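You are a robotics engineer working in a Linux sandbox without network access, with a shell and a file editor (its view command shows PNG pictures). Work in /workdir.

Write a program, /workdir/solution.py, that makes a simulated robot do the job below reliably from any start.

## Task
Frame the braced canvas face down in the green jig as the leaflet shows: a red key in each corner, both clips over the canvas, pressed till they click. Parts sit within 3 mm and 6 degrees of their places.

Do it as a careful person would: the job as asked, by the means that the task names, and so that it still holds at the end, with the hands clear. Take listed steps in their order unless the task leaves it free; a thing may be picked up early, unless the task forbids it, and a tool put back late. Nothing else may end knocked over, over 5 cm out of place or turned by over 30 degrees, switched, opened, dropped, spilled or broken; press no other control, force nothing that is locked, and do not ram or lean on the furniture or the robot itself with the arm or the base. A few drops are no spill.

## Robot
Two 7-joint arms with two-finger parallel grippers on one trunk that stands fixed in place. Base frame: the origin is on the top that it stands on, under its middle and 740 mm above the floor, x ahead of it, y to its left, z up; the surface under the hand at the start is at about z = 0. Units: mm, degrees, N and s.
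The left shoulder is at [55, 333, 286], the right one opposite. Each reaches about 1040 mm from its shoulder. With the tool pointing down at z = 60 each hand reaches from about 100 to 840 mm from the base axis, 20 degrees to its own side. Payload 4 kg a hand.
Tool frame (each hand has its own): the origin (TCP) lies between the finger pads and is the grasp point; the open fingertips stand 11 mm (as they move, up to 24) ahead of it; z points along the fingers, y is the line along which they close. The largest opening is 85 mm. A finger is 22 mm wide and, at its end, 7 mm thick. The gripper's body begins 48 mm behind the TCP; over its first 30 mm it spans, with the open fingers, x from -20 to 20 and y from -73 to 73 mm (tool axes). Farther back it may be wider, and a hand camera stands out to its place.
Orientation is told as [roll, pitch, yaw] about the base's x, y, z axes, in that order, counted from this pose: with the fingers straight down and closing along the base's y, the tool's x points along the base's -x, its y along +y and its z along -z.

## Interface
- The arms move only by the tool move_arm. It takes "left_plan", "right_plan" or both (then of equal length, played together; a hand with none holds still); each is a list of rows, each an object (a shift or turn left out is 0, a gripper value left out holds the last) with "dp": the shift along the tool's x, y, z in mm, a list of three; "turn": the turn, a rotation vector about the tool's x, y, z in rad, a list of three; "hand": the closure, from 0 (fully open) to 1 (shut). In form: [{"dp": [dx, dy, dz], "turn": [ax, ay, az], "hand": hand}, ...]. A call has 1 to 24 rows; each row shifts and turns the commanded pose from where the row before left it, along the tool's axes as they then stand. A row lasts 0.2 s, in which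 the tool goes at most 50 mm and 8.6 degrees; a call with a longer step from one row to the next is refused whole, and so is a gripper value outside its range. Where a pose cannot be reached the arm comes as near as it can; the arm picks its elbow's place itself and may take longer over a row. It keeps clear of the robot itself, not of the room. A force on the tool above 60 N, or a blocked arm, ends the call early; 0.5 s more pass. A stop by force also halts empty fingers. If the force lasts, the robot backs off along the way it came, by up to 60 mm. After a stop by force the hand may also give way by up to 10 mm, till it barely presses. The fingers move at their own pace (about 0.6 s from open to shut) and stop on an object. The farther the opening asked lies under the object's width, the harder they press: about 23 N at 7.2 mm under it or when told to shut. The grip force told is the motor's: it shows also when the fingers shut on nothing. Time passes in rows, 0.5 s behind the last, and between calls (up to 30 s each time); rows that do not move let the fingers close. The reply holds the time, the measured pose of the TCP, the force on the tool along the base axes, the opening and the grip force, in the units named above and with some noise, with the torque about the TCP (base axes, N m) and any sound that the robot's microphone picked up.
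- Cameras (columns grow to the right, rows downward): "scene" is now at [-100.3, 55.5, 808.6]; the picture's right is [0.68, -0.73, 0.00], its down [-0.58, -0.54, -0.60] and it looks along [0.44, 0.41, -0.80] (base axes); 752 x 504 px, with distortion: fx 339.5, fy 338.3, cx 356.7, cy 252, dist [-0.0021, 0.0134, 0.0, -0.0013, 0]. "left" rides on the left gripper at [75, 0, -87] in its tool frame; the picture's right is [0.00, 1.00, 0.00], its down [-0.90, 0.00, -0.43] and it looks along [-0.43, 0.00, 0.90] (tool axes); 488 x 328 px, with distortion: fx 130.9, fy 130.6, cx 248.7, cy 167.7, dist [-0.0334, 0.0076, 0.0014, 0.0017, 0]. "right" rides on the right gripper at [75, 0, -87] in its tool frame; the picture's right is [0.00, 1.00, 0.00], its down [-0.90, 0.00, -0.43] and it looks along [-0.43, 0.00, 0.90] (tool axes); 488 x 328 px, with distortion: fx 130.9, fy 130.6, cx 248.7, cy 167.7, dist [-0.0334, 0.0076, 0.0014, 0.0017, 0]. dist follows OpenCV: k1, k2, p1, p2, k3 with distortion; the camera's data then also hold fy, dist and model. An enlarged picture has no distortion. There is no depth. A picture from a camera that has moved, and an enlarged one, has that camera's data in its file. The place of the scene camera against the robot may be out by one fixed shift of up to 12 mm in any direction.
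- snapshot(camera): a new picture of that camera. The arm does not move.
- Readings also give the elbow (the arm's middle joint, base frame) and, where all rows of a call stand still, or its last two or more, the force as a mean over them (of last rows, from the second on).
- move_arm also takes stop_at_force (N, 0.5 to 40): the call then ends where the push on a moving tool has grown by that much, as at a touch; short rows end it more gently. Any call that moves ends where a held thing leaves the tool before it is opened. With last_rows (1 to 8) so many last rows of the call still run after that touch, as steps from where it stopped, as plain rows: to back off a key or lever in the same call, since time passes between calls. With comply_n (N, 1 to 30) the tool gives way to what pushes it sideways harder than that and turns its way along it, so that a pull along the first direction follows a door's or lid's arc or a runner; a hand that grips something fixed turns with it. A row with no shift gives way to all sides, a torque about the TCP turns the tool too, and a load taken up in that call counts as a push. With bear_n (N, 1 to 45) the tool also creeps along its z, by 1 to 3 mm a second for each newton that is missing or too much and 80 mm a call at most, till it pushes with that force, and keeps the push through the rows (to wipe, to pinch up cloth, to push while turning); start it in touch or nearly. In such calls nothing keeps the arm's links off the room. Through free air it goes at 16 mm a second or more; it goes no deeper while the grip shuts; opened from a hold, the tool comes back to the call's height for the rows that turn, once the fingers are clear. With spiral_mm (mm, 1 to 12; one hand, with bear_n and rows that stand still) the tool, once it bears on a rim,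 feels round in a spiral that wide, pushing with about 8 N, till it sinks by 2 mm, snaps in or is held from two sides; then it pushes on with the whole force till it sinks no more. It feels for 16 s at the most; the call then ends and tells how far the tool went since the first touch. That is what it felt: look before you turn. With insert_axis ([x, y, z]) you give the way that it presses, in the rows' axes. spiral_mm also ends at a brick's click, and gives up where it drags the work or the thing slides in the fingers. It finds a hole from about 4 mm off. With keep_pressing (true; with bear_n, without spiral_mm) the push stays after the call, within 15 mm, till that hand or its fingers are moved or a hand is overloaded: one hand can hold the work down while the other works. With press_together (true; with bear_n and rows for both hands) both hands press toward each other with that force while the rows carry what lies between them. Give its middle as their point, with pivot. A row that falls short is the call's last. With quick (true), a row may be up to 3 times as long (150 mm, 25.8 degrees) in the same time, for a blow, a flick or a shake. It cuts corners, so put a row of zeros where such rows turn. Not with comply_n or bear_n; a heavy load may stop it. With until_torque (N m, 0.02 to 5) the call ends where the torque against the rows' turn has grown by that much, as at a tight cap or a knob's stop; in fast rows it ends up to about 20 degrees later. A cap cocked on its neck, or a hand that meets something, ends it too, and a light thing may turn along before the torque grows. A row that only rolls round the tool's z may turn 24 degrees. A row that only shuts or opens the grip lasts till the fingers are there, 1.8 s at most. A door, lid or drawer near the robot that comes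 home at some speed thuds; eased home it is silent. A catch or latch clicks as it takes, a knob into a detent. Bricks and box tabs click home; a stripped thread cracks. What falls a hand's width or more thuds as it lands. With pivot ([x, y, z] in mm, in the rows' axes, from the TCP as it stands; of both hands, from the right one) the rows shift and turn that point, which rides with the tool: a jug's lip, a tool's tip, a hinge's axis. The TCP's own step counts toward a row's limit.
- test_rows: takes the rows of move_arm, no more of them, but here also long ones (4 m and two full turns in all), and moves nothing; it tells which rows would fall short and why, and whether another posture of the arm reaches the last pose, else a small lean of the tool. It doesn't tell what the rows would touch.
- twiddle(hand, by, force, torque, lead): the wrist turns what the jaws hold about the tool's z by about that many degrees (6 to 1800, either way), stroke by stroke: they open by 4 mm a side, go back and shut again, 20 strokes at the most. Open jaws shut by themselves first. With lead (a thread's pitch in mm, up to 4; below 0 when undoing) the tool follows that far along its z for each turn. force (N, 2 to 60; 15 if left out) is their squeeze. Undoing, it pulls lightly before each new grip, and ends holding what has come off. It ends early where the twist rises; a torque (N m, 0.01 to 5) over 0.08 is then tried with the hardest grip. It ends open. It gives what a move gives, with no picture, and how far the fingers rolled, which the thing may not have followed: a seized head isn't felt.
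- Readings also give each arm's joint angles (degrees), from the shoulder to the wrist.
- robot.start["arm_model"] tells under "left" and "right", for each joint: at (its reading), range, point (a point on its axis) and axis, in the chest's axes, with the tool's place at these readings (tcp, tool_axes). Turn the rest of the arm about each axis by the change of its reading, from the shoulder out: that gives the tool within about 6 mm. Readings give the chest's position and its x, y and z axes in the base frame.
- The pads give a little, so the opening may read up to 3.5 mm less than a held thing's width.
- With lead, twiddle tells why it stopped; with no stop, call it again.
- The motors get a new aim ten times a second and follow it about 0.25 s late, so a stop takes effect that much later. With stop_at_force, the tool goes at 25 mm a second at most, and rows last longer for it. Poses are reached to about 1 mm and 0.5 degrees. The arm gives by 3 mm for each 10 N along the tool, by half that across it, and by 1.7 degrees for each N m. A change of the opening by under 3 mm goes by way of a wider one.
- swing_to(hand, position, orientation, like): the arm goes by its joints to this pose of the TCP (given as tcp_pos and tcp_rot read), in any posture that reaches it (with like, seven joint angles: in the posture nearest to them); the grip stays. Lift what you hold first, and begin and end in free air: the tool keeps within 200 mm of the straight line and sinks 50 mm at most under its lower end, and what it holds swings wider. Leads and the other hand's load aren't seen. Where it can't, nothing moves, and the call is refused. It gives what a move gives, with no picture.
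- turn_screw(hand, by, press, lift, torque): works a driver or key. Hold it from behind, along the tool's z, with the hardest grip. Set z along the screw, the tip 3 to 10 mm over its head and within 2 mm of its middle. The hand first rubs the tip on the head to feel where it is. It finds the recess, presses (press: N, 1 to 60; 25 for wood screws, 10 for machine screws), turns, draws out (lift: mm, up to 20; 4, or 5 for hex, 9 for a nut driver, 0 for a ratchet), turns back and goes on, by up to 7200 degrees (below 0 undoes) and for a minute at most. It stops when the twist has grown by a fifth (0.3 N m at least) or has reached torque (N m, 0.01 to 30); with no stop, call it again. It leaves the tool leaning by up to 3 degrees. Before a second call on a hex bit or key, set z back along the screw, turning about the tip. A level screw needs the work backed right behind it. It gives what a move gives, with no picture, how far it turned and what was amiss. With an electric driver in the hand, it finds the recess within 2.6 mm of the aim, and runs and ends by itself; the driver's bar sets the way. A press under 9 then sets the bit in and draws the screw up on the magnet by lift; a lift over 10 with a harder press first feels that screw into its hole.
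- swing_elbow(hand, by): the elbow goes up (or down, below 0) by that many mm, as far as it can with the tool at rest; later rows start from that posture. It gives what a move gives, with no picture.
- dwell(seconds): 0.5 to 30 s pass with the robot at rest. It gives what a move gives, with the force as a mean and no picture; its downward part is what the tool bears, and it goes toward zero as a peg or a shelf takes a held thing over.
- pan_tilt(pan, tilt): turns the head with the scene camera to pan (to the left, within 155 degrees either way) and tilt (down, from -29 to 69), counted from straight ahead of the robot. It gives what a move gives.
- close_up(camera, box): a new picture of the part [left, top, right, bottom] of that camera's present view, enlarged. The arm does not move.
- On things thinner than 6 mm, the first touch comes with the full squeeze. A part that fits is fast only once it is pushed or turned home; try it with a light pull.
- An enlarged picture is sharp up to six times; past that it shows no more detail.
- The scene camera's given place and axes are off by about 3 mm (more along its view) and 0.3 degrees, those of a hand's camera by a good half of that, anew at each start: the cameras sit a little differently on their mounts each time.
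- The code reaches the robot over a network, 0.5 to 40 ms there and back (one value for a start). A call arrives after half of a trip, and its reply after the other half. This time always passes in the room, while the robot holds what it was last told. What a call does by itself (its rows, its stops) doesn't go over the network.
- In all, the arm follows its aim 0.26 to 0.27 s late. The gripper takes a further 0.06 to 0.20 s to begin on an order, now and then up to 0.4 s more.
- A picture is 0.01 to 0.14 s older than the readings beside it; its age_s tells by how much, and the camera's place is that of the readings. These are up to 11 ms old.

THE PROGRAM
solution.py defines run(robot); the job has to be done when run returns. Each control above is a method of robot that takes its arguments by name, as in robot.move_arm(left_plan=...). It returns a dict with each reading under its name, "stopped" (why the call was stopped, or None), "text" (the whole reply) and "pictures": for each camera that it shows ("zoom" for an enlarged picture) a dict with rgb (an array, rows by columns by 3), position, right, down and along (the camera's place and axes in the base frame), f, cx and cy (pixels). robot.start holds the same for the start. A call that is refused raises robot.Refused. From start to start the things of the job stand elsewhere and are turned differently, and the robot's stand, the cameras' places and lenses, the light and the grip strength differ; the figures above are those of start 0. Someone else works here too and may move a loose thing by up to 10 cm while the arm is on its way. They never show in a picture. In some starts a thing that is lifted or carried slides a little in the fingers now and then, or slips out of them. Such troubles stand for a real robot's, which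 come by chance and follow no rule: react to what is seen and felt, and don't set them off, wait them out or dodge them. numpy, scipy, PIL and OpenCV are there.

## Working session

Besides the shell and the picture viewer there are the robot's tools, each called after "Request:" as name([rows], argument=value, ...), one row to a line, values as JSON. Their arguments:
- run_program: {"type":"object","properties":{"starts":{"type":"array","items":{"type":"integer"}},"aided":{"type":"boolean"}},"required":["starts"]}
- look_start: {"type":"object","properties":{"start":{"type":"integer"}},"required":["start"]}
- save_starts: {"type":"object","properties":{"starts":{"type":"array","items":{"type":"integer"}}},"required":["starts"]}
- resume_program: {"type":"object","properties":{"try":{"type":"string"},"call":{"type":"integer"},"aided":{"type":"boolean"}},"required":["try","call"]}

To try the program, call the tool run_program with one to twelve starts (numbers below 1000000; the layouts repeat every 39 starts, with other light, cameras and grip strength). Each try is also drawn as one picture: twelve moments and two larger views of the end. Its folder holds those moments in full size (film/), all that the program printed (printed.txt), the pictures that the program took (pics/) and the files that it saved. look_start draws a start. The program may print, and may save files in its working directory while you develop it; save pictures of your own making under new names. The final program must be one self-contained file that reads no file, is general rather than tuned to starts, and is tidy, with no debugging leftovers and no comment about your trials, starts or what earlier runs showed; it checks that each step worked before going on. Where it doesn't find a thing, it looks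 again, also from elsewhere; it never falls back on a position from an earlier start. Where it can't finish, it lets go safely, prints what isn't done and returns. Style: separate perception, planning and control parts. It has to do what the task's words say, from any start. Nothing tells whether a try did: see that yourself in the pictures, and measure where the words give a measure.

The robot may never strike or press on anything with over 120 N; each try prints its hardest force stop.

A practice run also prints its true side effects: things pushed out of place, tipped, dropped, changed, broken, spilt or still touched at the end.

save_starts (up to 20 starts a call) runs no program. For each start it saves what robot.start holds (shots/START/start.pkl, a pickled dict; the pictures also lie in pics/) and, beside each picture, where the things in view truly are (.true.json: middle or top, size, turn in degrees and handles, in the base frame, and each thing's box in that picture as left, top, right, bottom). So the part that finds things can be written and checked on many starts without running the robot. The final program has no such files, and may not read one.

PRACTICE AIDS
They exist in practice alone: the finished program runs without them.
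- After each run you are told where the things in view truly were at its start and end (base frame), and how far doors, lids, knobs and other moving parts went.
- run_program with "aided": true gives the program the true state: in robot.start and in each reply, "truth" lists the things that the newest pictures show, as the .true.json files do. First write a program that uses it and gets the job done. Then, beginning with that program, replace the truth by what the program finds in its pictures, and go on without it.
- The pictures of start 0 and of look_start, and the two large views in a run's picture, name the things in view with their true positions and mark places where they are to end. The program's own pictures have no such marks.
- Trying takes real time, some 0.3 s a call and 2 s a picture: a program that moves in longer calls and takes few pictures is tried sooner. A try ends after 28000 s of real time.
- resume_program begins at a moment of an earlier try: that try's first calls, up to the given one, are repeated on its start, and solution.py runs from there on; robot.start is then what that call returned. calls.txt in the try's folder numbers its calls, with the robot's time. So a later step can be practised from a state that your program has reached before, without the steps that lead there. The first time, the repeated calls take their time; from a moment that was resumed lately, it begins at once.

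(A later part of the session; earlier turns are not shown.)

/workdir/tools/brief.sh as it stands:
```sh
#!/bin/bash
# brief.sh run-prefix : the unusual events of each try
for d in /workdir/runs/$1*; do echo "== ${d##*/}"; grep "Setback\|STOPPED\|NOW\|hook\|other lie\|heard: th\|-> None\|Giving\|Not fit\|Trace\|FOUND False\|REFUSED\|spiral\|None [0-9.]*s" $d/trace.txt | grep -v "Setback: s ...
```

Request:
run_program(starts=[317,318,319,320,321,322,323,324,325,326,327,328], aided=true)

```text
start 317: the program ran to its end; ended at 530 s after 371 calls; force stops 0; side effects: none; picture: runs/042_start317/film.png
truly, at the start (base frame, mm): long frame moulding middle [365.0, 487.0, 15.0], turned 0.0 degrees; short frame moulding middle [257.0, 107.0, 11.0], turned -1.0 degrees; long frame moulding middle [306.0, 620.0, 15.0], turned -160.0 degrees; butterfly key middle [94.0, 604.0, 8.0], turned 168.0 degrees; short frame moulding middle [203.0, 19.0, 11.0], turned -174.0 degrees; butterfly key middle [140.0, 733.0, 8.0], turned 58.0 degrees; braced canvas middle [325.0, -121.0, 8.0], turned 6.0 degrees; canvas clip middle [76.0, 440.0, 8.0], turned -31.0 degrees; canvas clip middle [191.0, 749.0, 8.0], turned 159.0 degrees; picture frame leaflet middle [560.0, 218.0, 133.0], turned -87.0 degrees; square pot rim middle [230.0, -263.0, 9.0], turned -90.0 degrees
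truly, at the end (base frame, mm): long frame moulding middle [217.0, 299.0, 27.0], turned -90.0 degrees; butterfly key middle [378.0, 406.0, 26.0], turned -45.0 degrees; short frame moulding middle [296.0, 196.0, 23.0], turned 0.0 degrees; butterfly key middle [214.0, 407.0, 26.0], turned -135.0 degrees; long frame moulding middle [374.0, 299.0, 27.0], turned 90.0 degrees; butterfly key middle [214.0, 192.0, 26.0], turned 135.0 degrees; short frame moulding middle [296.0, 403.0, 23.0], turned -180.0 degrees; butterfly key middle [377.0, 192.0, 26.0], turned -136.0 degrees; braced canvas middle [295.0, 300.0, 26.0], turned 90.0 degrees; canvas clip middle [228.0, 299.0, 42.0], turned -90.0 degrees; canvas clip middle [363.0, 299.0, 42.0], turned 90.0 degrees
[ 528|369] The frame is finished.
[ 530|371] END verdict worst 1.1 mm 1.0 deg dz 0.5 not there or unseen: []
[ 530|371] END real 896 cpu 73 pics 162 fitted 11

start 318: the program ran to its end; ended at 511 s after 335 calls; force stops 0; side effects: none; picture: runs/042_start318/film.png
truly, at the start (base frame, mm): long frame moulding middle [198.0, 559.0, 15.0], turned 176.0 degrees; butterfly key middle [295.0, 760.0, 8.0], turned -10.0 degrees; short frame moulding middle [177.0, 162.0, 11.0], turned 180.0 degrees; butterfly key middle [62.0, 703.0, 8.0], turned 158.0 degrees; long frame moulding middle [276.0, 677.0, 15.0], turned -16.0 degrees; butterfly key middle [48.0, 792.0, 8.0], turned -62.0 degrees; short frame moulding middle [275.0, 77.0, 11.0], turned 170.0 degrees; butterfly key middle [345.0, 795.0, 8.0], turned -134.0 degrees; braced canvas middle [265.0, -63.0, 8.0], turned -12.0 degrees; canvas clip middle [291.0, 829.0, 8.0], turned 26.0 degrees; canvas clip middle [10.0,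 630.0, 8.0], turned -141.0 degrees; picture frame leaflet middle [542.0, 344.0, 133.0], turned -99.0 degrees
truly, at the end (base frame, mm): long frame moulding middle [323.0, 350.0, 27.0], turned 90.0 degrees; butterfly key middle [326.0, 457.0, 26.0], turned -42.0 degrees; short frame moulding middle [245.0, 246.0, 23.0], turned 0.0 degrees; butterfly key middle [164.0, 242.0, 26.0], turned 136.0 degrees; long frame moulding middle [166.0, 350.0, 27.0], turned -90.0 degrees; butterfly key middle [163.0, 457.0, 26.0], turned -133.0 degrees; short frame moulding middle [244.0, 454.0, 23.0], turned 180.0 degrees; butterfly key middle [327.0, 243.0, 26.0], turned -135.0 degrees; braced canvas middle [245.0, 350.0, 26.0], turned 90.0 degrees; canvas clip middle [312.0, 350.0, 42.0], turned 90.0 degrees; canvas clip middle [177.0, 350.0, 42.0], turned -90.0 degrees
[ 508|333] The frame is finished.
[ 511|335] END verdict worst 1.3 mm 3.0 deg dz 0.5 not there or unseen: []
[ 511|335] END real 888 cpu 54 pics 139 fitted 11

start 319: the program ran to its end; ended at 419 s after 303 calls; force stops 0; side effects: none; picture: runs/042_start319/film.png
truly, at the start (base frame, mm): long frame moulding middle [266.0, 95.0, 15.0], turned 1.0 degrees; butterfly key middle [275.0, 329.0, 8.0], turned 109.0 degrees; short frame moulding middle [235.0, -294.0, 11.0], turned -177.0 degrees; butterfly key middle [89.0, 167.0, 8.0], turned -104.0 degrees; long frame moulding middle [308.0, 192.0, 15.0], turned -2.0 degrees; butterfly key middle [195.0, 268.0, 8.0], turned 89.0 degrees; short frame moulding middle [362.0, -390.0, 11.0], turned -7.0 degrees; butterfly key middle [353.0, 280.0, 8.0], turned -146.0 degrees; braced canvas middle [238.0, -517.0, 8.0],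 turned 4.0 degrees; canvas clip middle [12.0, 179.0, 8.0], turned -30.0 degrees; canvas clip middle [438.0, 269.0, 8.0], turned 27.0 degrees; picture frame leaflet middle [587.0, -25.0, 133.0], turned -86.0 degrees
truly, at the end (base frame, mm): long frame moulding middle [373.0, -100.0, 27.0], turned 90.0 degrees; butterfly key middle [213.0, 7.0, 26.0], turned 43.0 degrees; short frame moulding middle [295.0, 4.0, 23.0], turned -180.0 degrees; butterfly key middle [213.0, -207.0, 26.0], turned -45.0 degrees; long frame moulding middle [216.0, -100.0, 27.0], turned -90.0 degrees; butterfly key middle [376.0, -207.0, 26.0], turned 45.0 degrees; short frame moulding middle [295.0, -203.0, 23.0], turned 0.0 degrees; butterfly key middle [377.0, 7.0, 26.0], turned 135.0 degrees; braced canvas middle [293.0, -99.0, 26.0], turned 90.0 degrees; canvas clip middle [227.0, -100.0, 42.0], turned -90.0 degrees; canvas clip middle [362.0, -100.0, 42.0], turned 90.0 degrees
[ 418|301] The frame is finished.
[ 419|303] END verdict worst 1.8 mm 1.9 deg dz 0.5 not there or unseen: []
[ 419|303] END real 723 cpu 40 pics 126 fitted 11

start 320: the program ran to its end; ended at 461 s after 324 calls; force stops 0; side effects: none; picture: runs/042_start320/film.png
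truly, at the start (base frame, mm): long frame moulding middle [300.0, 105.0, 15.0], turned 0.0 degrees; butterfly key middle [433.0, 236.0, 8.0], turned 127.0 degrees; short frame moulding middle [277.0, -293.0, 11.0], turned -173.0 degrees; butterfly key middle [442.0, 339.0, 8.0], turned 159.0 degrees; long frame moulding middle [240.0, 209.0, 15.0], turned 0.0 degrees; butterfly key middle [129.0, 281.0, 8.0], turned 30.0 degrees; short frame moulding middle [372.0, -386.0, 11.0], turned 180.0 degrees; butterfly key middle [319.0, 55.0, 8.0], turned 176.0 degrees; braced canvas middle [218.0, -523.0, 8.0], turned -1.0 degrees; canvas clip middle [224.0, 352.0, 8.0], turned 0.0 degrees; canvas clip middle [286.0, 361.0, 8.0], turned 6.0 degrees; picture frame leaflet middle [572.0, -49.0, 133.0], turned -94.0 degrees
truly, at the end (base frame, mm): long frame moulding middle [373.0, -100.0, 27.0], turned 90.0 degrees; butterfly key middle [377.0, 7.0, 26.0], turned 135.0 degrees; short frame moulding middle [295.0, -204.0, 23.0], turned 0.0 degrees; butterfly key middle [213.0, 7.0, 26.0], turned 45.0 degrees; long frame moulding middle [217.0, -100.0, 27.0], turned -90.0 degrees; butterfly key middle [213.0, -207.0, 26.0], turned 135.0 degrees; short frame moulding middle [295.0, 4.0, 23.0], turned -180.0 degrees; butterfly key middle [377.0, -207.0, 26.0], turned -135.0 degrees; braced canvas middle [295.0, -99.0, 26.0], turned 90.0 degrees; canvas clip middle [228.0, -100.0, 42.0], turned -89.0 degrees; canvas clip middle [362.0, -100.0, 42.0], turned 90.0 degrees
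[ 460|322] The frame is finished.
[ 461|324] END verdict worst 0.9 mm 1.1 deg dz 0.5 not there or unseen: []
[ 461|324] END real 803 cpu 41 pics 134 fitted 11

start 321: the program ran to its end; ended at 422 s after 300 calls; force stops 0; side effects: none; picture: runs/042_start321/film.png
truly, at the start (base frame, mm): long frame moulding middle [194.0, 81.0, 15.0], turned 7.0 degrees; butterfly key middle [404.0, 71.0, 8.0], turned 176.0 degrees; short frame moulding middle [306.0, -280.0, 11.0], turned -4.0 degrees; butterfly key middle [94.0, 181.0, 8.0], turned 6.0 degrees; long frame moulding middle [282.0, 167.0, 15.0], turned -1.0 degrees; butterfly key middle [455.0, 253.0, 8.0], turned 57.0 degrees; short frame moulding middle [266.0, -382.0, 11.0], turned -180.0 degrees; butterfly key middle [415.0, 309.0, 8.0], turned 83.0 degrees; braced canvas middle [293.0, -506.0, 8.0], turned 173.0 degrees; canvas clip middle [-9.0, 137.0, 8.0], turned 88.0 degrees; canvas clip middle [241.0, 268.0, 8.0], turned -54.0 degrees; picture frame leaflet middle [565.0, -26.0, 133.0], turned -89.0 degrees
truly, at the end (base frame, mm): long frame moulding middle [374.0, -101.0, 27.0], turned 90.0 degrees; butterfly key middle [213.0, 8.0, 26.0], turned -135.0 degrees; short frame moulding middle [295.0, -204.0, 23.0], turned 0.0 degrees; butterfly key middle [377.0, 7.0, 26.0], turned -45.0 degrees; long frame moulding middle [216.0, -99.0, 27.0], turned -90.0 degrees; butterfly key middle [213.0, -206.0, 26.0], turned -44.0 degrees; short frame moulding middle [295.0, 4.0, 23.0], turned 180.0 degrees; butterfly key middle [376.0, -208.0, 26.0], turned 45.0 degrees; braced canvas middle [296.0, -100.0, 26.0], turned -90.0 degrees; canvas clip middle [363.0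, -100.0, 42.0], turned 90.0 degrees; canvas clip middle [227.0, -99.0, 42.0], turned -91.0 degrees
[ 421|298] The frame is finished.
[ 422|300] END verdict worst 1.5 mm 1.1 deg dz 0.5 not there or unseen: []
[ 422|300] END real 723 cpu 38 pics 126 fitted 11

start 322: the program ran to its end; ended at 518 s after 338 calls; force stops 0; side effects: none; picture: runs/042_start322/film.png
truly, at the start (base frame, mm): long frame moulding middle [302.0, 275.0, 15.0], turned 1.0 degrees; butterfly key middle [289.0, 159.0, 8.0], turned -154.0 degrees; short frame moulding middle [178.0, -218.0, 11.0], turned 177.0 degrees; butterfly key middle [345.0, 355.0, 8.0], turned 171.0 degrees; long frame moulding middle [340.0, 528.0, 15.0], turned -167.0 degrees; butterfly key middle [177.0, 184.0, 8.0], turned -161.0 degrees; short frame moulding middle [245.0, -293.0, 11.0], turned -176.0 degrees; butterfly key middle [495.0, 332.0, 8.0], turned -64.0 degrees; braced canvas middle [254.0, -408.0, 8.0], turned -176.0 degrees; canvas clip middle [226.0, 349.0, 8.0], turned 170.0 degrees; canvas clip middle [281.0, 365.0, 8.0], turned 15.0 degrees; picture frame leaflet middle [585.0, 46.0, 133.0], turned -101.0 degrees
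truly, at the end (base frame, mm): long frame moulding middle [217.0, 1.0, 27.0], turned -90.0 degrees; butterfly key middle [214.0, -107.0, 26.0], turned 136.0 degrees; short frame moulding middle [295.0, 104.0, 23.0], turned 180.0 degrees; butterfly key middle [376.0, 107.0, 26.0], turned 134.0 degrees; long frame moulding middle [373.0, 0.0, 27.0], turned 90.0 degrees; butterfly key middle [214.0, 108.0, 26.0], turned -135.0 degrees; short frame moulding middle [295.0, -104.0, 23.0], turned 0.0 degrees; butterfly key middle [377.0, -108.0, 26.0], turned -135.0 degrees; braced canvas middle [295.0, 1.0, 26.0], turned -90.0 degrees; canvas clip middle [362.0, 0.0, 42.0], turned 89.0 degrees; canvas clip middle [228.0, 1.0, 42.0], turned -90.0 degrees
[ 517|336] The frame is finished.
[ 518|338] END verdict worst 1.4 mm 1.1 deg dz 0.5 not there or unseen: []
[ 518|338] END real 863 cpu 60 pics 134 fitted 11

start 323: the program ran to its end; ended at 458 s after 314 calls; force stops 0; side effects: none; picture: runs/042_start323/film.png
truly, at the start (base frame, mm): long frame moulding middle [301.0, 105.0, 15.0], turned 173.0 degrees; butterfly key middle [214.0, 377.0, 8.0], turned -57.0 degrees; short frame moulding middle [267.0, -277.0, 11.0], turned 179.0 degrees; butterfly key middle [96.0, 128.0, 8.0], turned 114.0 degrees; long frame moulding middle [324.0, 231.0, 15.0], turned -12.0 degrees; butterfly key middle [440.0, -10.0, 8.0], turned -115.0 degrees; short frame moulding middle [265.0, -345.0, 11.0], turned -180.0 degrees; butterfly key middle [352.0, 329.0, 8.0], turned 131.0 degrees; braced canvas middle [324.0, -510.0, 8.0], turned 173.0 degrees; canvas clip middle [259.0, 434.0, 8.0], turned -72.0 degrees; canvas clip middle [161.0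, 343.0, 8.0], turned 135.0 degrees; picture frame leaflet middle [579.0, 5.0, 133.0], turned -95.0 degrees; grooved post middle [264.0, -769.0, 79.0], turned 180.0 degrees; square pot rim middle [230.0, -663.0, 9.0], turned -90.0 degrees
truly, at the end (base frame, mm): long frame moulding middle [373.0, -100.0, 27.0], turned 90.0 degrees; butterfly key middle [376.0, -208.0, 26.0], turned -135.0 degrees; short frame moulding middle [295.0, -204.0, 23.0], turned 0.0 degrees; butterfly key middle [213.0, 7.0, 26.0], turned 45.0 degrees; long frame moulding middle [216.0, -100.0, 27.0], turned -90.0 degrees; butterfly key middle [213.0, -207.0, 26.0], turned 135.0 degrees; short frame moulding middle [295.0, 4.0, 23.0], turned 180.0 degrees; butterfly key middle [376.0, 7.0, 26.0], turned 134.0 degrees; braced canvas middle [295.0, -99.0, 26.0], turned -90.0 degrees; canvas clip middle [227.0, -100.0, 42.0], turned -93.0 degrees; canvas clip middle [362.0, -100.0, 42.0], turned 90.0 degrees
[ 457|312] The frame is finished.
[ 458|314] END verdict worst 1.2 mm 2.9 deg dz 0.5 not there or unseen: []
[ 458|314] END real 770 cpu 52 pics 130 fitted 11

start 324: the program ran to its end; ended at 418 s after 314 calls; force stops 0; side effects: none; picture: runs/042_start324/film.png
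truly, at the start (base frame, mm): long frame moulding middle [224.0, 491.0, 15.0], turned -4.0 degrees; butterfly key middle [165.0, 741.0, 8.0], turned 165.0 degrees; short frame moulding middle [288.0, 86.0, 11.0], turned -178.0 degrees; butterfly key middle [115.0, 759.0, 8.0], turned -19.0 degrees; long frame moulding middle [297.0, 597.0, 15.0], turned -5.0 degrees; butterfly key middle [440.0, 679.0, 8.0], turned -139.0 degrees; short frame moulding middle [275.0, 16.0, 11.0], turned 180.0 degrees; butterfly key middle [55.0, 648.0, 8.0], turned 94.0 degrees; braced canvas middle [217.0, -110.0, 8.0], turned 88.0 degrees; canvas clip middle [432.0, 728.0, 8.0], turned 87.0 degrees; canvas clip middle [342.0, 799.0, 8.0], turned 136.0 degrees; square pot rim middle [230.0, -263.0, 9.0], turned -90.0 degrees
truly, at the end (base frame, mm): long frame moulding middle [217.0, 300.0, 27.0], turned -90.0 degrees; butterfly key middle [377.0, 193.0, 26.0], turned 45.0 degrees; short frame moulding middle [295.0, 404.0, 23.0], turned 180.0 degrees; butterfly key middle [213.0, 193.0, 26.0], turned 135.0 degrees; long frame moulding middle [374.0, 300.0, 27.0], turned 90.0 degrees; butterfly key middle [377.0, 407.0, 26.0], turned 135.0 degrees; short frame moulding middle [295.0, 196.0, 23.0], turned 0.0 degrees; butterfly key middle [214.0, 407.0, 26.0], turned 44.0 degrees; braced canvas middle [296.0, 300.0, 26.0], turned 90.0 degrees; canvas clip middle [363.0, 300.0, 42.0], turned 91.0 degrees; canvas clip middle [228.0, 300.0, 42.0], turned -90.0 degrees
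[ 416|312] The frame is finished.
[ 418|314] END verdict worst 1.2 mm 1.3 deg dz 0.5 not there or unseen: []
[ 418|314] END real 774 cpu 53 pics 135 fitted 11

start 325: the program ran to its end; ended at 417 s after 297 calls; force stops 0; side effects: none; picture: runs/042_start325/film.png
truly, at the start (base frame, mm): long frame moulding middle [338.0, 181.0, 15.0], turned -4.0 degrees; butterfly key middle [153.0, 95.0, 8.0], turned -7.0 degrees; short frame moulding middle [365.0, -204.0, 11.0], turned -170.0 degrees; butterfly key middle [319.0, 474.0, 8.0], turned -76.0 degrees; long frame moulding middle [303.0, 305.0, 15.0], turned 1.0 degrees; butterfly key middle [202.0, 357.0, 8.0], turned 160.0 degrees; short frame moulding middle [245.0, -286.0, 11.0], turned -178.0 degrees; butterfly key middle [276.0, 372.0, 8.0], turned 146.0 degrees; braced canvas middle [287.0, -409.0, 8.0], turned -166.0 degrees; canvas clip middle [91.0, 251.0, 8.0], turned 119.0 degrees; canvas clip middle [377.0, 382.0, 8.0], turned 29.0 degrees; picture frame leaflet middle [609.0, 71.0, 133.0], turned -87.0 degrees
truly, at the end (base frame, mm): long frame moulding middle [374.0, 0.0, 27.0], turned 90.0 degrees; butterfly key middle [213.0, -108.0, 26.0], turned -45.0 degrees; short frame moulding middle [295.0, 104.0, 23.0], turned -180.0 degrees; butterfly key middle [377.0, -108.0, 26.0], turned -135.0 degrees; long frame moulding middle [216.0, -1.0, 27.0], turned -90.0 degrees; butterfly key middle [213.0, 107.0, 26.0], turned -134.0 degrees; short frame moulding middle [295.0, -104.0, 23.0], turned 0.0 degrees; butterfly key middle [377.0, 107.0, 26.0], turned 134.0 degrees; braced canvas middle [295.0, 0.0, 26.0], turned -90.0 degrees; canvas clip middle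 [363.0, -1.0, 42.0], turned 92.0 degrees; canvas clip middle [227.0, -1.0, 42.0], turned -90.0 degrees
[ 416|295] The frame is finished.
[ 417|297] END verdict worst 1.3 mm 2.1 deg dz 0.5 not there or unseen: []
[ 417|297] END real 704 cpu 39 pics 122 fitted 11

start 326: the program ran to its end; ended at 597 s after 371 calls; force stops 0; side effects: none; picture: runs/042_start326/film.png
truly, at the start (base frame, mm): long frame moulding middle [324.0, 595.0, 15.0], turned 7.0 degrees; butterfly key middle [520.0, 791.0, 8.0], turned -93.0 degrees; short frame moulding middle [372.0, 178.0, 11.0], turned -179.0 degrees; butterfly key middle [95.0, 605.0, 8.0], turned -47.0 degrees; long frame moulding middle [324.0, 684.0, 15.0], turned -4.0 degrees; butterfly key middle [431.0, 757.0, 8.0], turned -140.0 degrees; short frame moulding middle [221.0, 110.0, 11.0], turned 176.0 degrees; butterfly key middle [452.0, 441.0, 8.0], turned -163.0 degrees; braced canvas middle [305.0, -14.0, 8.0], turned 6.0 degrees; canvas clip middle [364.0, 876.0, 8.0], turned -160.0 degrees; canvas clip middle [39.0, 463.0, 8.0], turned -147.0 degrees; square pot rim middle [230.0, -163.0, 9.0], turned -90.0 degrees; grooved post middle [264.0, -269.0, 79.0], turned 180.0 degrees; grooved post middle [206.0, -269.0, 79.0], turned 180.0 degrees; grooved post middle [264.0, -327.0, 79.0], turned 180.0 degrees; grooved post middle [206.0, -327.0, 79.0], turned 180.0 degrees
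truly, at the end (base frame, mm): long frame moulding middle [373.0, 401.0, 27.0], turned 90.0 degrees; butterfly key middle [377.0, 507.0, 26.0], turned -45.0 degrees; short frame moulding middle [295.0, 504.0, 23.0], turned 180.0 degrees; butterfly key middle [214.0, 507.0, 26.0], turned 45.0 degrees; long frame moulding middle [217.0, 400.0, 27.0], turned -90.0 degrees; butterfly key middle [376.0, 293.0, 26.0], turned -134.0 degrees; short frame moulding middle [295.0, 297.0, 23.0], turned 0.0 degrees; butterfly key middle [213.0, 293.0, 26.0], turned 135.0 degrees; braced canvas middle [296.0, 400.0, 26.0], turned 90.0 degrees; canvas clip middle [362.0, 401.0, 42.0], turned 90.0 degrees; canvas clip middle [228.0, 400.0, 42.0], turned -90.0 degrees
[ 595|369] The frame is finished.
[ 597|371] END verdict worst 1.0 mm 1.1 deg dz 0.5 not there or unseen: []
[ 597|371] END real 1038 cpu 146 pics 173 fitted 11

start 327: the program ran to its end; ended at 563 s after 418 calls; force stops 0; side effects: none; picture: runs/042_start327/film.png
truly, at the start (base frame, mm): long frame moulding middle [195.0, 518.0, 15.0], turned -4.0 degrees; butterfly key middle [147.0, 613.0, 8.0], turned 49.0 degrees; short frame moulding middle [100.0, 110.0, 11.0], turned -9.0 degrees; butterfly key middle [307.0, 818.0, 8.0], turned 61.0 degrees; long frame moulding middle [300.0, 583.0, 15.0], turned 0.0 degrees; butterfly key middle [67.0, 700.0, 8.0], turned 87.0 degrees; short frame moulding middle [177.0, 20.0, 11.0], turned 3.0 degrees; butterfly key middle [466.0, 681.0, 8.0], turned 39.0 degrees; braced canvas middle [203.0, -98.0, 8.0], turned 10.0 degrees; canvas clip middle [66.0, 627.0, 8.0], turned 130.0 degrees; canvas clip middle [289.0, 734.0, 8.0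], turned -12.0 degrees; picture frame leaflet middle [536.0, 219.0, 133.0], turned -97.0 degrees
truly, at the end (base frame, mm): long frame moulding middle [217.0, 299.0, 27.0], turned -90.0 degrees; butterfly key middle [377.0, 406.0, 26.0], turned -46.0 degrees; short frame moulding middle [295.0, 403.0, 23.0], turned 180.0 degrees; butterfly key middle [214.0, 406.0, 26.0], turned 45.0 degrees; long frame moulding middle [374.0, 299.0, 27.0], turned 90.0 degrees; butterfly key middle [214.0, 192.0, 26.0], turned 135.0 degrees; short frame moulding middle [295.0, 196.0, 23.0], turned 0.0 degrees; butterfly key middle [377.0, 192.0, 26.0], turned 45.0 degrees; braced canvas middle [295.0, 300.0, 26.0], turned 90.0 degrees; canvas clip middle [363.0, 299.0, 42.0], turned 90.0 degrees; canvas clip middle [228.0, 300.0, 42.0], turned -88.0 degrees
[ 561|416] The frame is finished.
[ 563|418] END verdict worst 0.9 mm 1.9 deg dz 0.5 not there or unseen: []
[ 563|418] END real 978 cpu 111 pics 193 fitted 11

start 328: the program ran to its end; ended at 403 s after 292 calls; force stops 0; side effects: none; picture: runs/042_start328/film.png
truly, at the start (base frame, mm): long frame moulding middle [314.0, 601.0, 15.0], turned -6.0 degrees; butterfly key middle [160.0, 614.0, 8.0], turned 101.0 degrees; short frame moulding middle [314.0, 219.0, 11.0], turned -10.0 degrees; butterfly key middle [82.0, 736.0, 8.0], turned 155.0 degrees; long frame moulding middle [348.0, 711.0, 15.0], turned 17.0 degrees; butterfly key middle [155.0, 676.0, 8.0], turned -132.0 degrees; short frame moulding middle [385.0, 125.0, 11.0], turned -177.0 degrees; butterfly key middle [65.0, 455.0, 8.0], turned 59.0 degrees; braced canvas middle [217.0, -9.0, 8.0], turned 6.0 degrees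; canvas clip middle [521.0, 706.0, 8.0], turned -61.0 degrees; canvas clip middle [130.0, 884.0, 8.0], turned 129.0 degrees; square pot rim middle [230.0, -163.0, 9.0], turned -90.0 degrees; grooved post middle [264.0, -269.0, 79.0], turned 180.0 degrees; grooved post middle [206.0, -269.0, 79.0], turned 180.0 degrees
truly, at the end (base frame, mm): long frame moulding middle [217.0, 399.0, 27.0], turned -90.0 degrees; butterfly key middle [213.0, 506.0, 26.0], turned -135.0 degrees; short frame moulding middle [295.0, 295.0, 23.0], turned 0.0 degrees; butterfly key middle [377.0, 292.0, 26.0], turned 45.0 degrees; long frame moulding middle [373.0, 399.0, 27.0], turned 90.0 degrees; butterfly key middle [376.0, 507.0, 26.0], turned 133.0 degrees; short frame moulding middle [295.0, 503.0, 23.0], turned -180.0 degrees; butterfly key middle [213.0, 292.0, 26.0], turned -45.0 degrees; braced canvas middle [295.0, 399.0, 26.0], turned 90.0 degrees; canvas clip middle [228.0, 399.0, 42.0], turned -88.0 degrees; canvas clip middle [362.0, 399.0, 42.0], turned 90.0 degrees
[ 401|290] The frame is finished.
[ 403|292] END verdict worst 1.2 mm 2.2 deg dz 0.5 not there or unseen: []
[ 403|292] END real 687 cpu 42 pics 117 fitted 11
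```

```bash
cd /workdir; tools/brief.sh 042 | cut -c1-150; grep -H "heard" runs/04[12]_*/trace.txt | grep -v click | cut -c1-120; for d in runs/04[12]_*; do echo -n "$(grep -c 'heard.*click' $d/trace.txt) "; done
```

```text
== 042_start317
[ 137| 97] PLAN long m left (365 483 0|-0.4) -> None (79 155 0|-135.0) lean -24 gc 2.8
[ 304|204] Setback: the fingers closed to 0 mm at a key
[ 307|207] Setback: a key is not where it was seen
== 042_start318
[ 318|208] STOPPED move_arm stopped in row 1 (left hand): it sank and bears again, or is held from two sides[array([156.8, 461.3,  60.1])]
[ 318|208]   spiral time: 318 | left_tcp_pos: [156.8, 461.3, 60.1] | left_tcp_rot: [-0.4, 36.9, 135.0] | left_contact_force: [3.0, 0.4, 1.0] | left_me
[ 330|216] PLAN key left (63 703 0|-22.0) -> None (352 45 0|-90.0) lean 0 gc 0.0
== 042_start319
== 042_start320
[ 302|210] PLAN key right (318 55 0|-5.1) -> None (363 108 0|-0.1) lean 12 gc 4.7
== 042_start321
[ 349|243] STOPPED move_arm stopped in row 1 (right hand): it sank and bears again, or is held from two sides[array([ 294.9, -100.4,   47.1])]
[ 349|243]   spiral time: 348 | left_tcp_pos: [389.8, 300.1, 609.4] | left_tcp_rot: [0.2, 25.9, 175.2] | left_contact_force: [-0.2, -0.5, 0.1] | left_
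== 042_start322
[  82| 58] PLAN long m left (339 531 0|-166.8) -> None (371 499 0|-166.8) lean -12 gc 1.0
[ 116| 74] PLAN long m left (339 531 0|-166.8) -> None (371 499 0|-166.8) lean 0 gc 0.0
[ 331|221] PLAN key right (288 159 0|26.2) -> None (362 -211 0|-44.9) lean 36 gc 7.7
== 042_start323
[ 367|256] Setback: the fingers closed to 0 mm at a clip
[ 370|259] Setback: a clip is not where it was seen
== 042_start324
== 042_start325
== 042_start326
[ 363|259] Setback: a clip is not where it was seen
[ 404|274] FOUND False 10 cpu 6
[ 524|323] PLAN clip left (31 472 0|-146.8) -> None (439 580 0|179.9) lean 24 gc 2.0
== 042_start327
[ 121| 90] STOPPED swing_to stopped (left hand): the held thing left the tool [array([202.7, 514.5, 109.5])]
[ 154|120] Setback: the fingers came down on something at a short m
[ 158|125] Setback: a short m is not where it was seen
[ 177|136] STOPPED move_arm stopped in row 6 (left hand): the held thing left the tool [array([247.5,  38.3, 108.3])]
[ 211|164] PLAN short m right (99 103 0|-8.4) -> None (363 -40 0|-89.9) lean 0 gc 0.0
[ 234|177] PLAN short m right (99 103 0|-8.4) -> None (363 -40 0|-89.9) lean 0 gc 0.0
[ 380|273] STOPPED swing_to stopped (left hand): the held thing left the tool [array([ 73.9, 699.8, 106.4])]
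== 042_start328
runs/041_start293/trace.txt:[ 420|289]     heard: snap
runs/041_start293/trace.txt:[ 449|306]     heard: snap
runs/041_start297/trace.txt:[ 478|315]     heard: snap
runs/041_start297/trace.txt:[ 506|332]     heard: snap
runs/041_start298/trace.txt:[ 437|295]     heard: snap
runs/041_start298/trace.txt:[ 481|315]     heard: snap
runs/041_start299/trace.txt:[ 437|313]     heard: snap
runs/041_start299/trace.txt:[ 468|331]     heard: snap
runs/041_start300/trace.txt:[ 395|284]     heard: snap
runs/041_start300/trace.txt:[ 427|301]     heard: snap
runs/041_start301/trace.txt:[ 430|281]     heard: snap
runs/041_start301/trace.txt:[ 613|355]     heard: snap
runs/041_start302/trace.txt:[ 468|310]     heard: snap
runs/041_start302/trace.txt:[ 504|329]     heard: snap
runs/041_start312/trace.txt:[ 455|312]     heard: snap
runs/041_start312/trace.txt:[ 486|331]     heard: snap
runs/041_start313/trace.txt:[ 382|269]     heard: snap
runs/041_start313/trace.txt:[ 419|287]     heard: snap
runs/041_start314/trace.txt:[ 436|295]     heard: snap
runs/041_start314/trace.txt:[ 519|342]     heard: snap
runs/041_start315/trace.txt:[ 508|330]     heard: snap
runs/041_start315/trace.txt:[ 645|390]     heard: snap
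runs/041_start316/trace.txt:[ 396|296]     heard: snap
runs/041_start316/trace.txt:[ 432|314]     heard: snap
runs/042_start317/trace.txt:[ 482|335]     heard: snap
runs/042_start317/trace.txt:[ 513|352]     heard: snap
runs/042_start318/trace.txt:[ 460|296]     heard: snap
runs/042_start318/trace.txt:[ 493|315]     heard: snap
runs/042_start319/trace.txt:[ 370|268]     heard: snap
runs/042_start319/trace.txt:[ 402|285]     heard: snap
runs/042_start320/trace.txt:[ 414|288]     heard: snap
runs/042_start320/trace.txt:[ 444|306]     heard: snap
runs/042_start321/trace.txt:[ 375|264]     heard: snap
runs/042_start321/trace.txt:[ 406|282]     heard: snap
runs/042_start322/trace.txt:[ 460|300]     heard: snap
runs/042_start322/trace.txt:[ 499|320]     heard: snap
runs/042_start323/trace.txt:[ 398|274]     heard: snap
runs/042_start323/trace.txt:[ 433|293]     heard: snap
runs/042_start324/trace.txt:[ 370|277]     heard: snap
runs/042_start324/trace.txt:[ 404|296]     heard: snap
runs/042_start325/trace.txt:[ 369|259]     heard: snap
runs/042_start325/trace.txt:[ 404|279]     heard: snap
runs/042_start326/trace.txt:[ 521|320]     heard: snap
runs/042_start326/trace.txt:[ 579|351]     heard: snap
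runs/042_start327/trace.txt:[ 519|382]     heard: snap
runs/042_start327/trace.txt:[ 546|399]     heard: snap
runs/042_start328/trace.txt:[ 354|254]     heard: snap
runs/042_start328/trace.txt:[ 386|273]     heard: snap
0 0 0 0 0 0 0 0 0 0 0 0 0 0 0 0 0 0 0 0 0 0 0 0 
```

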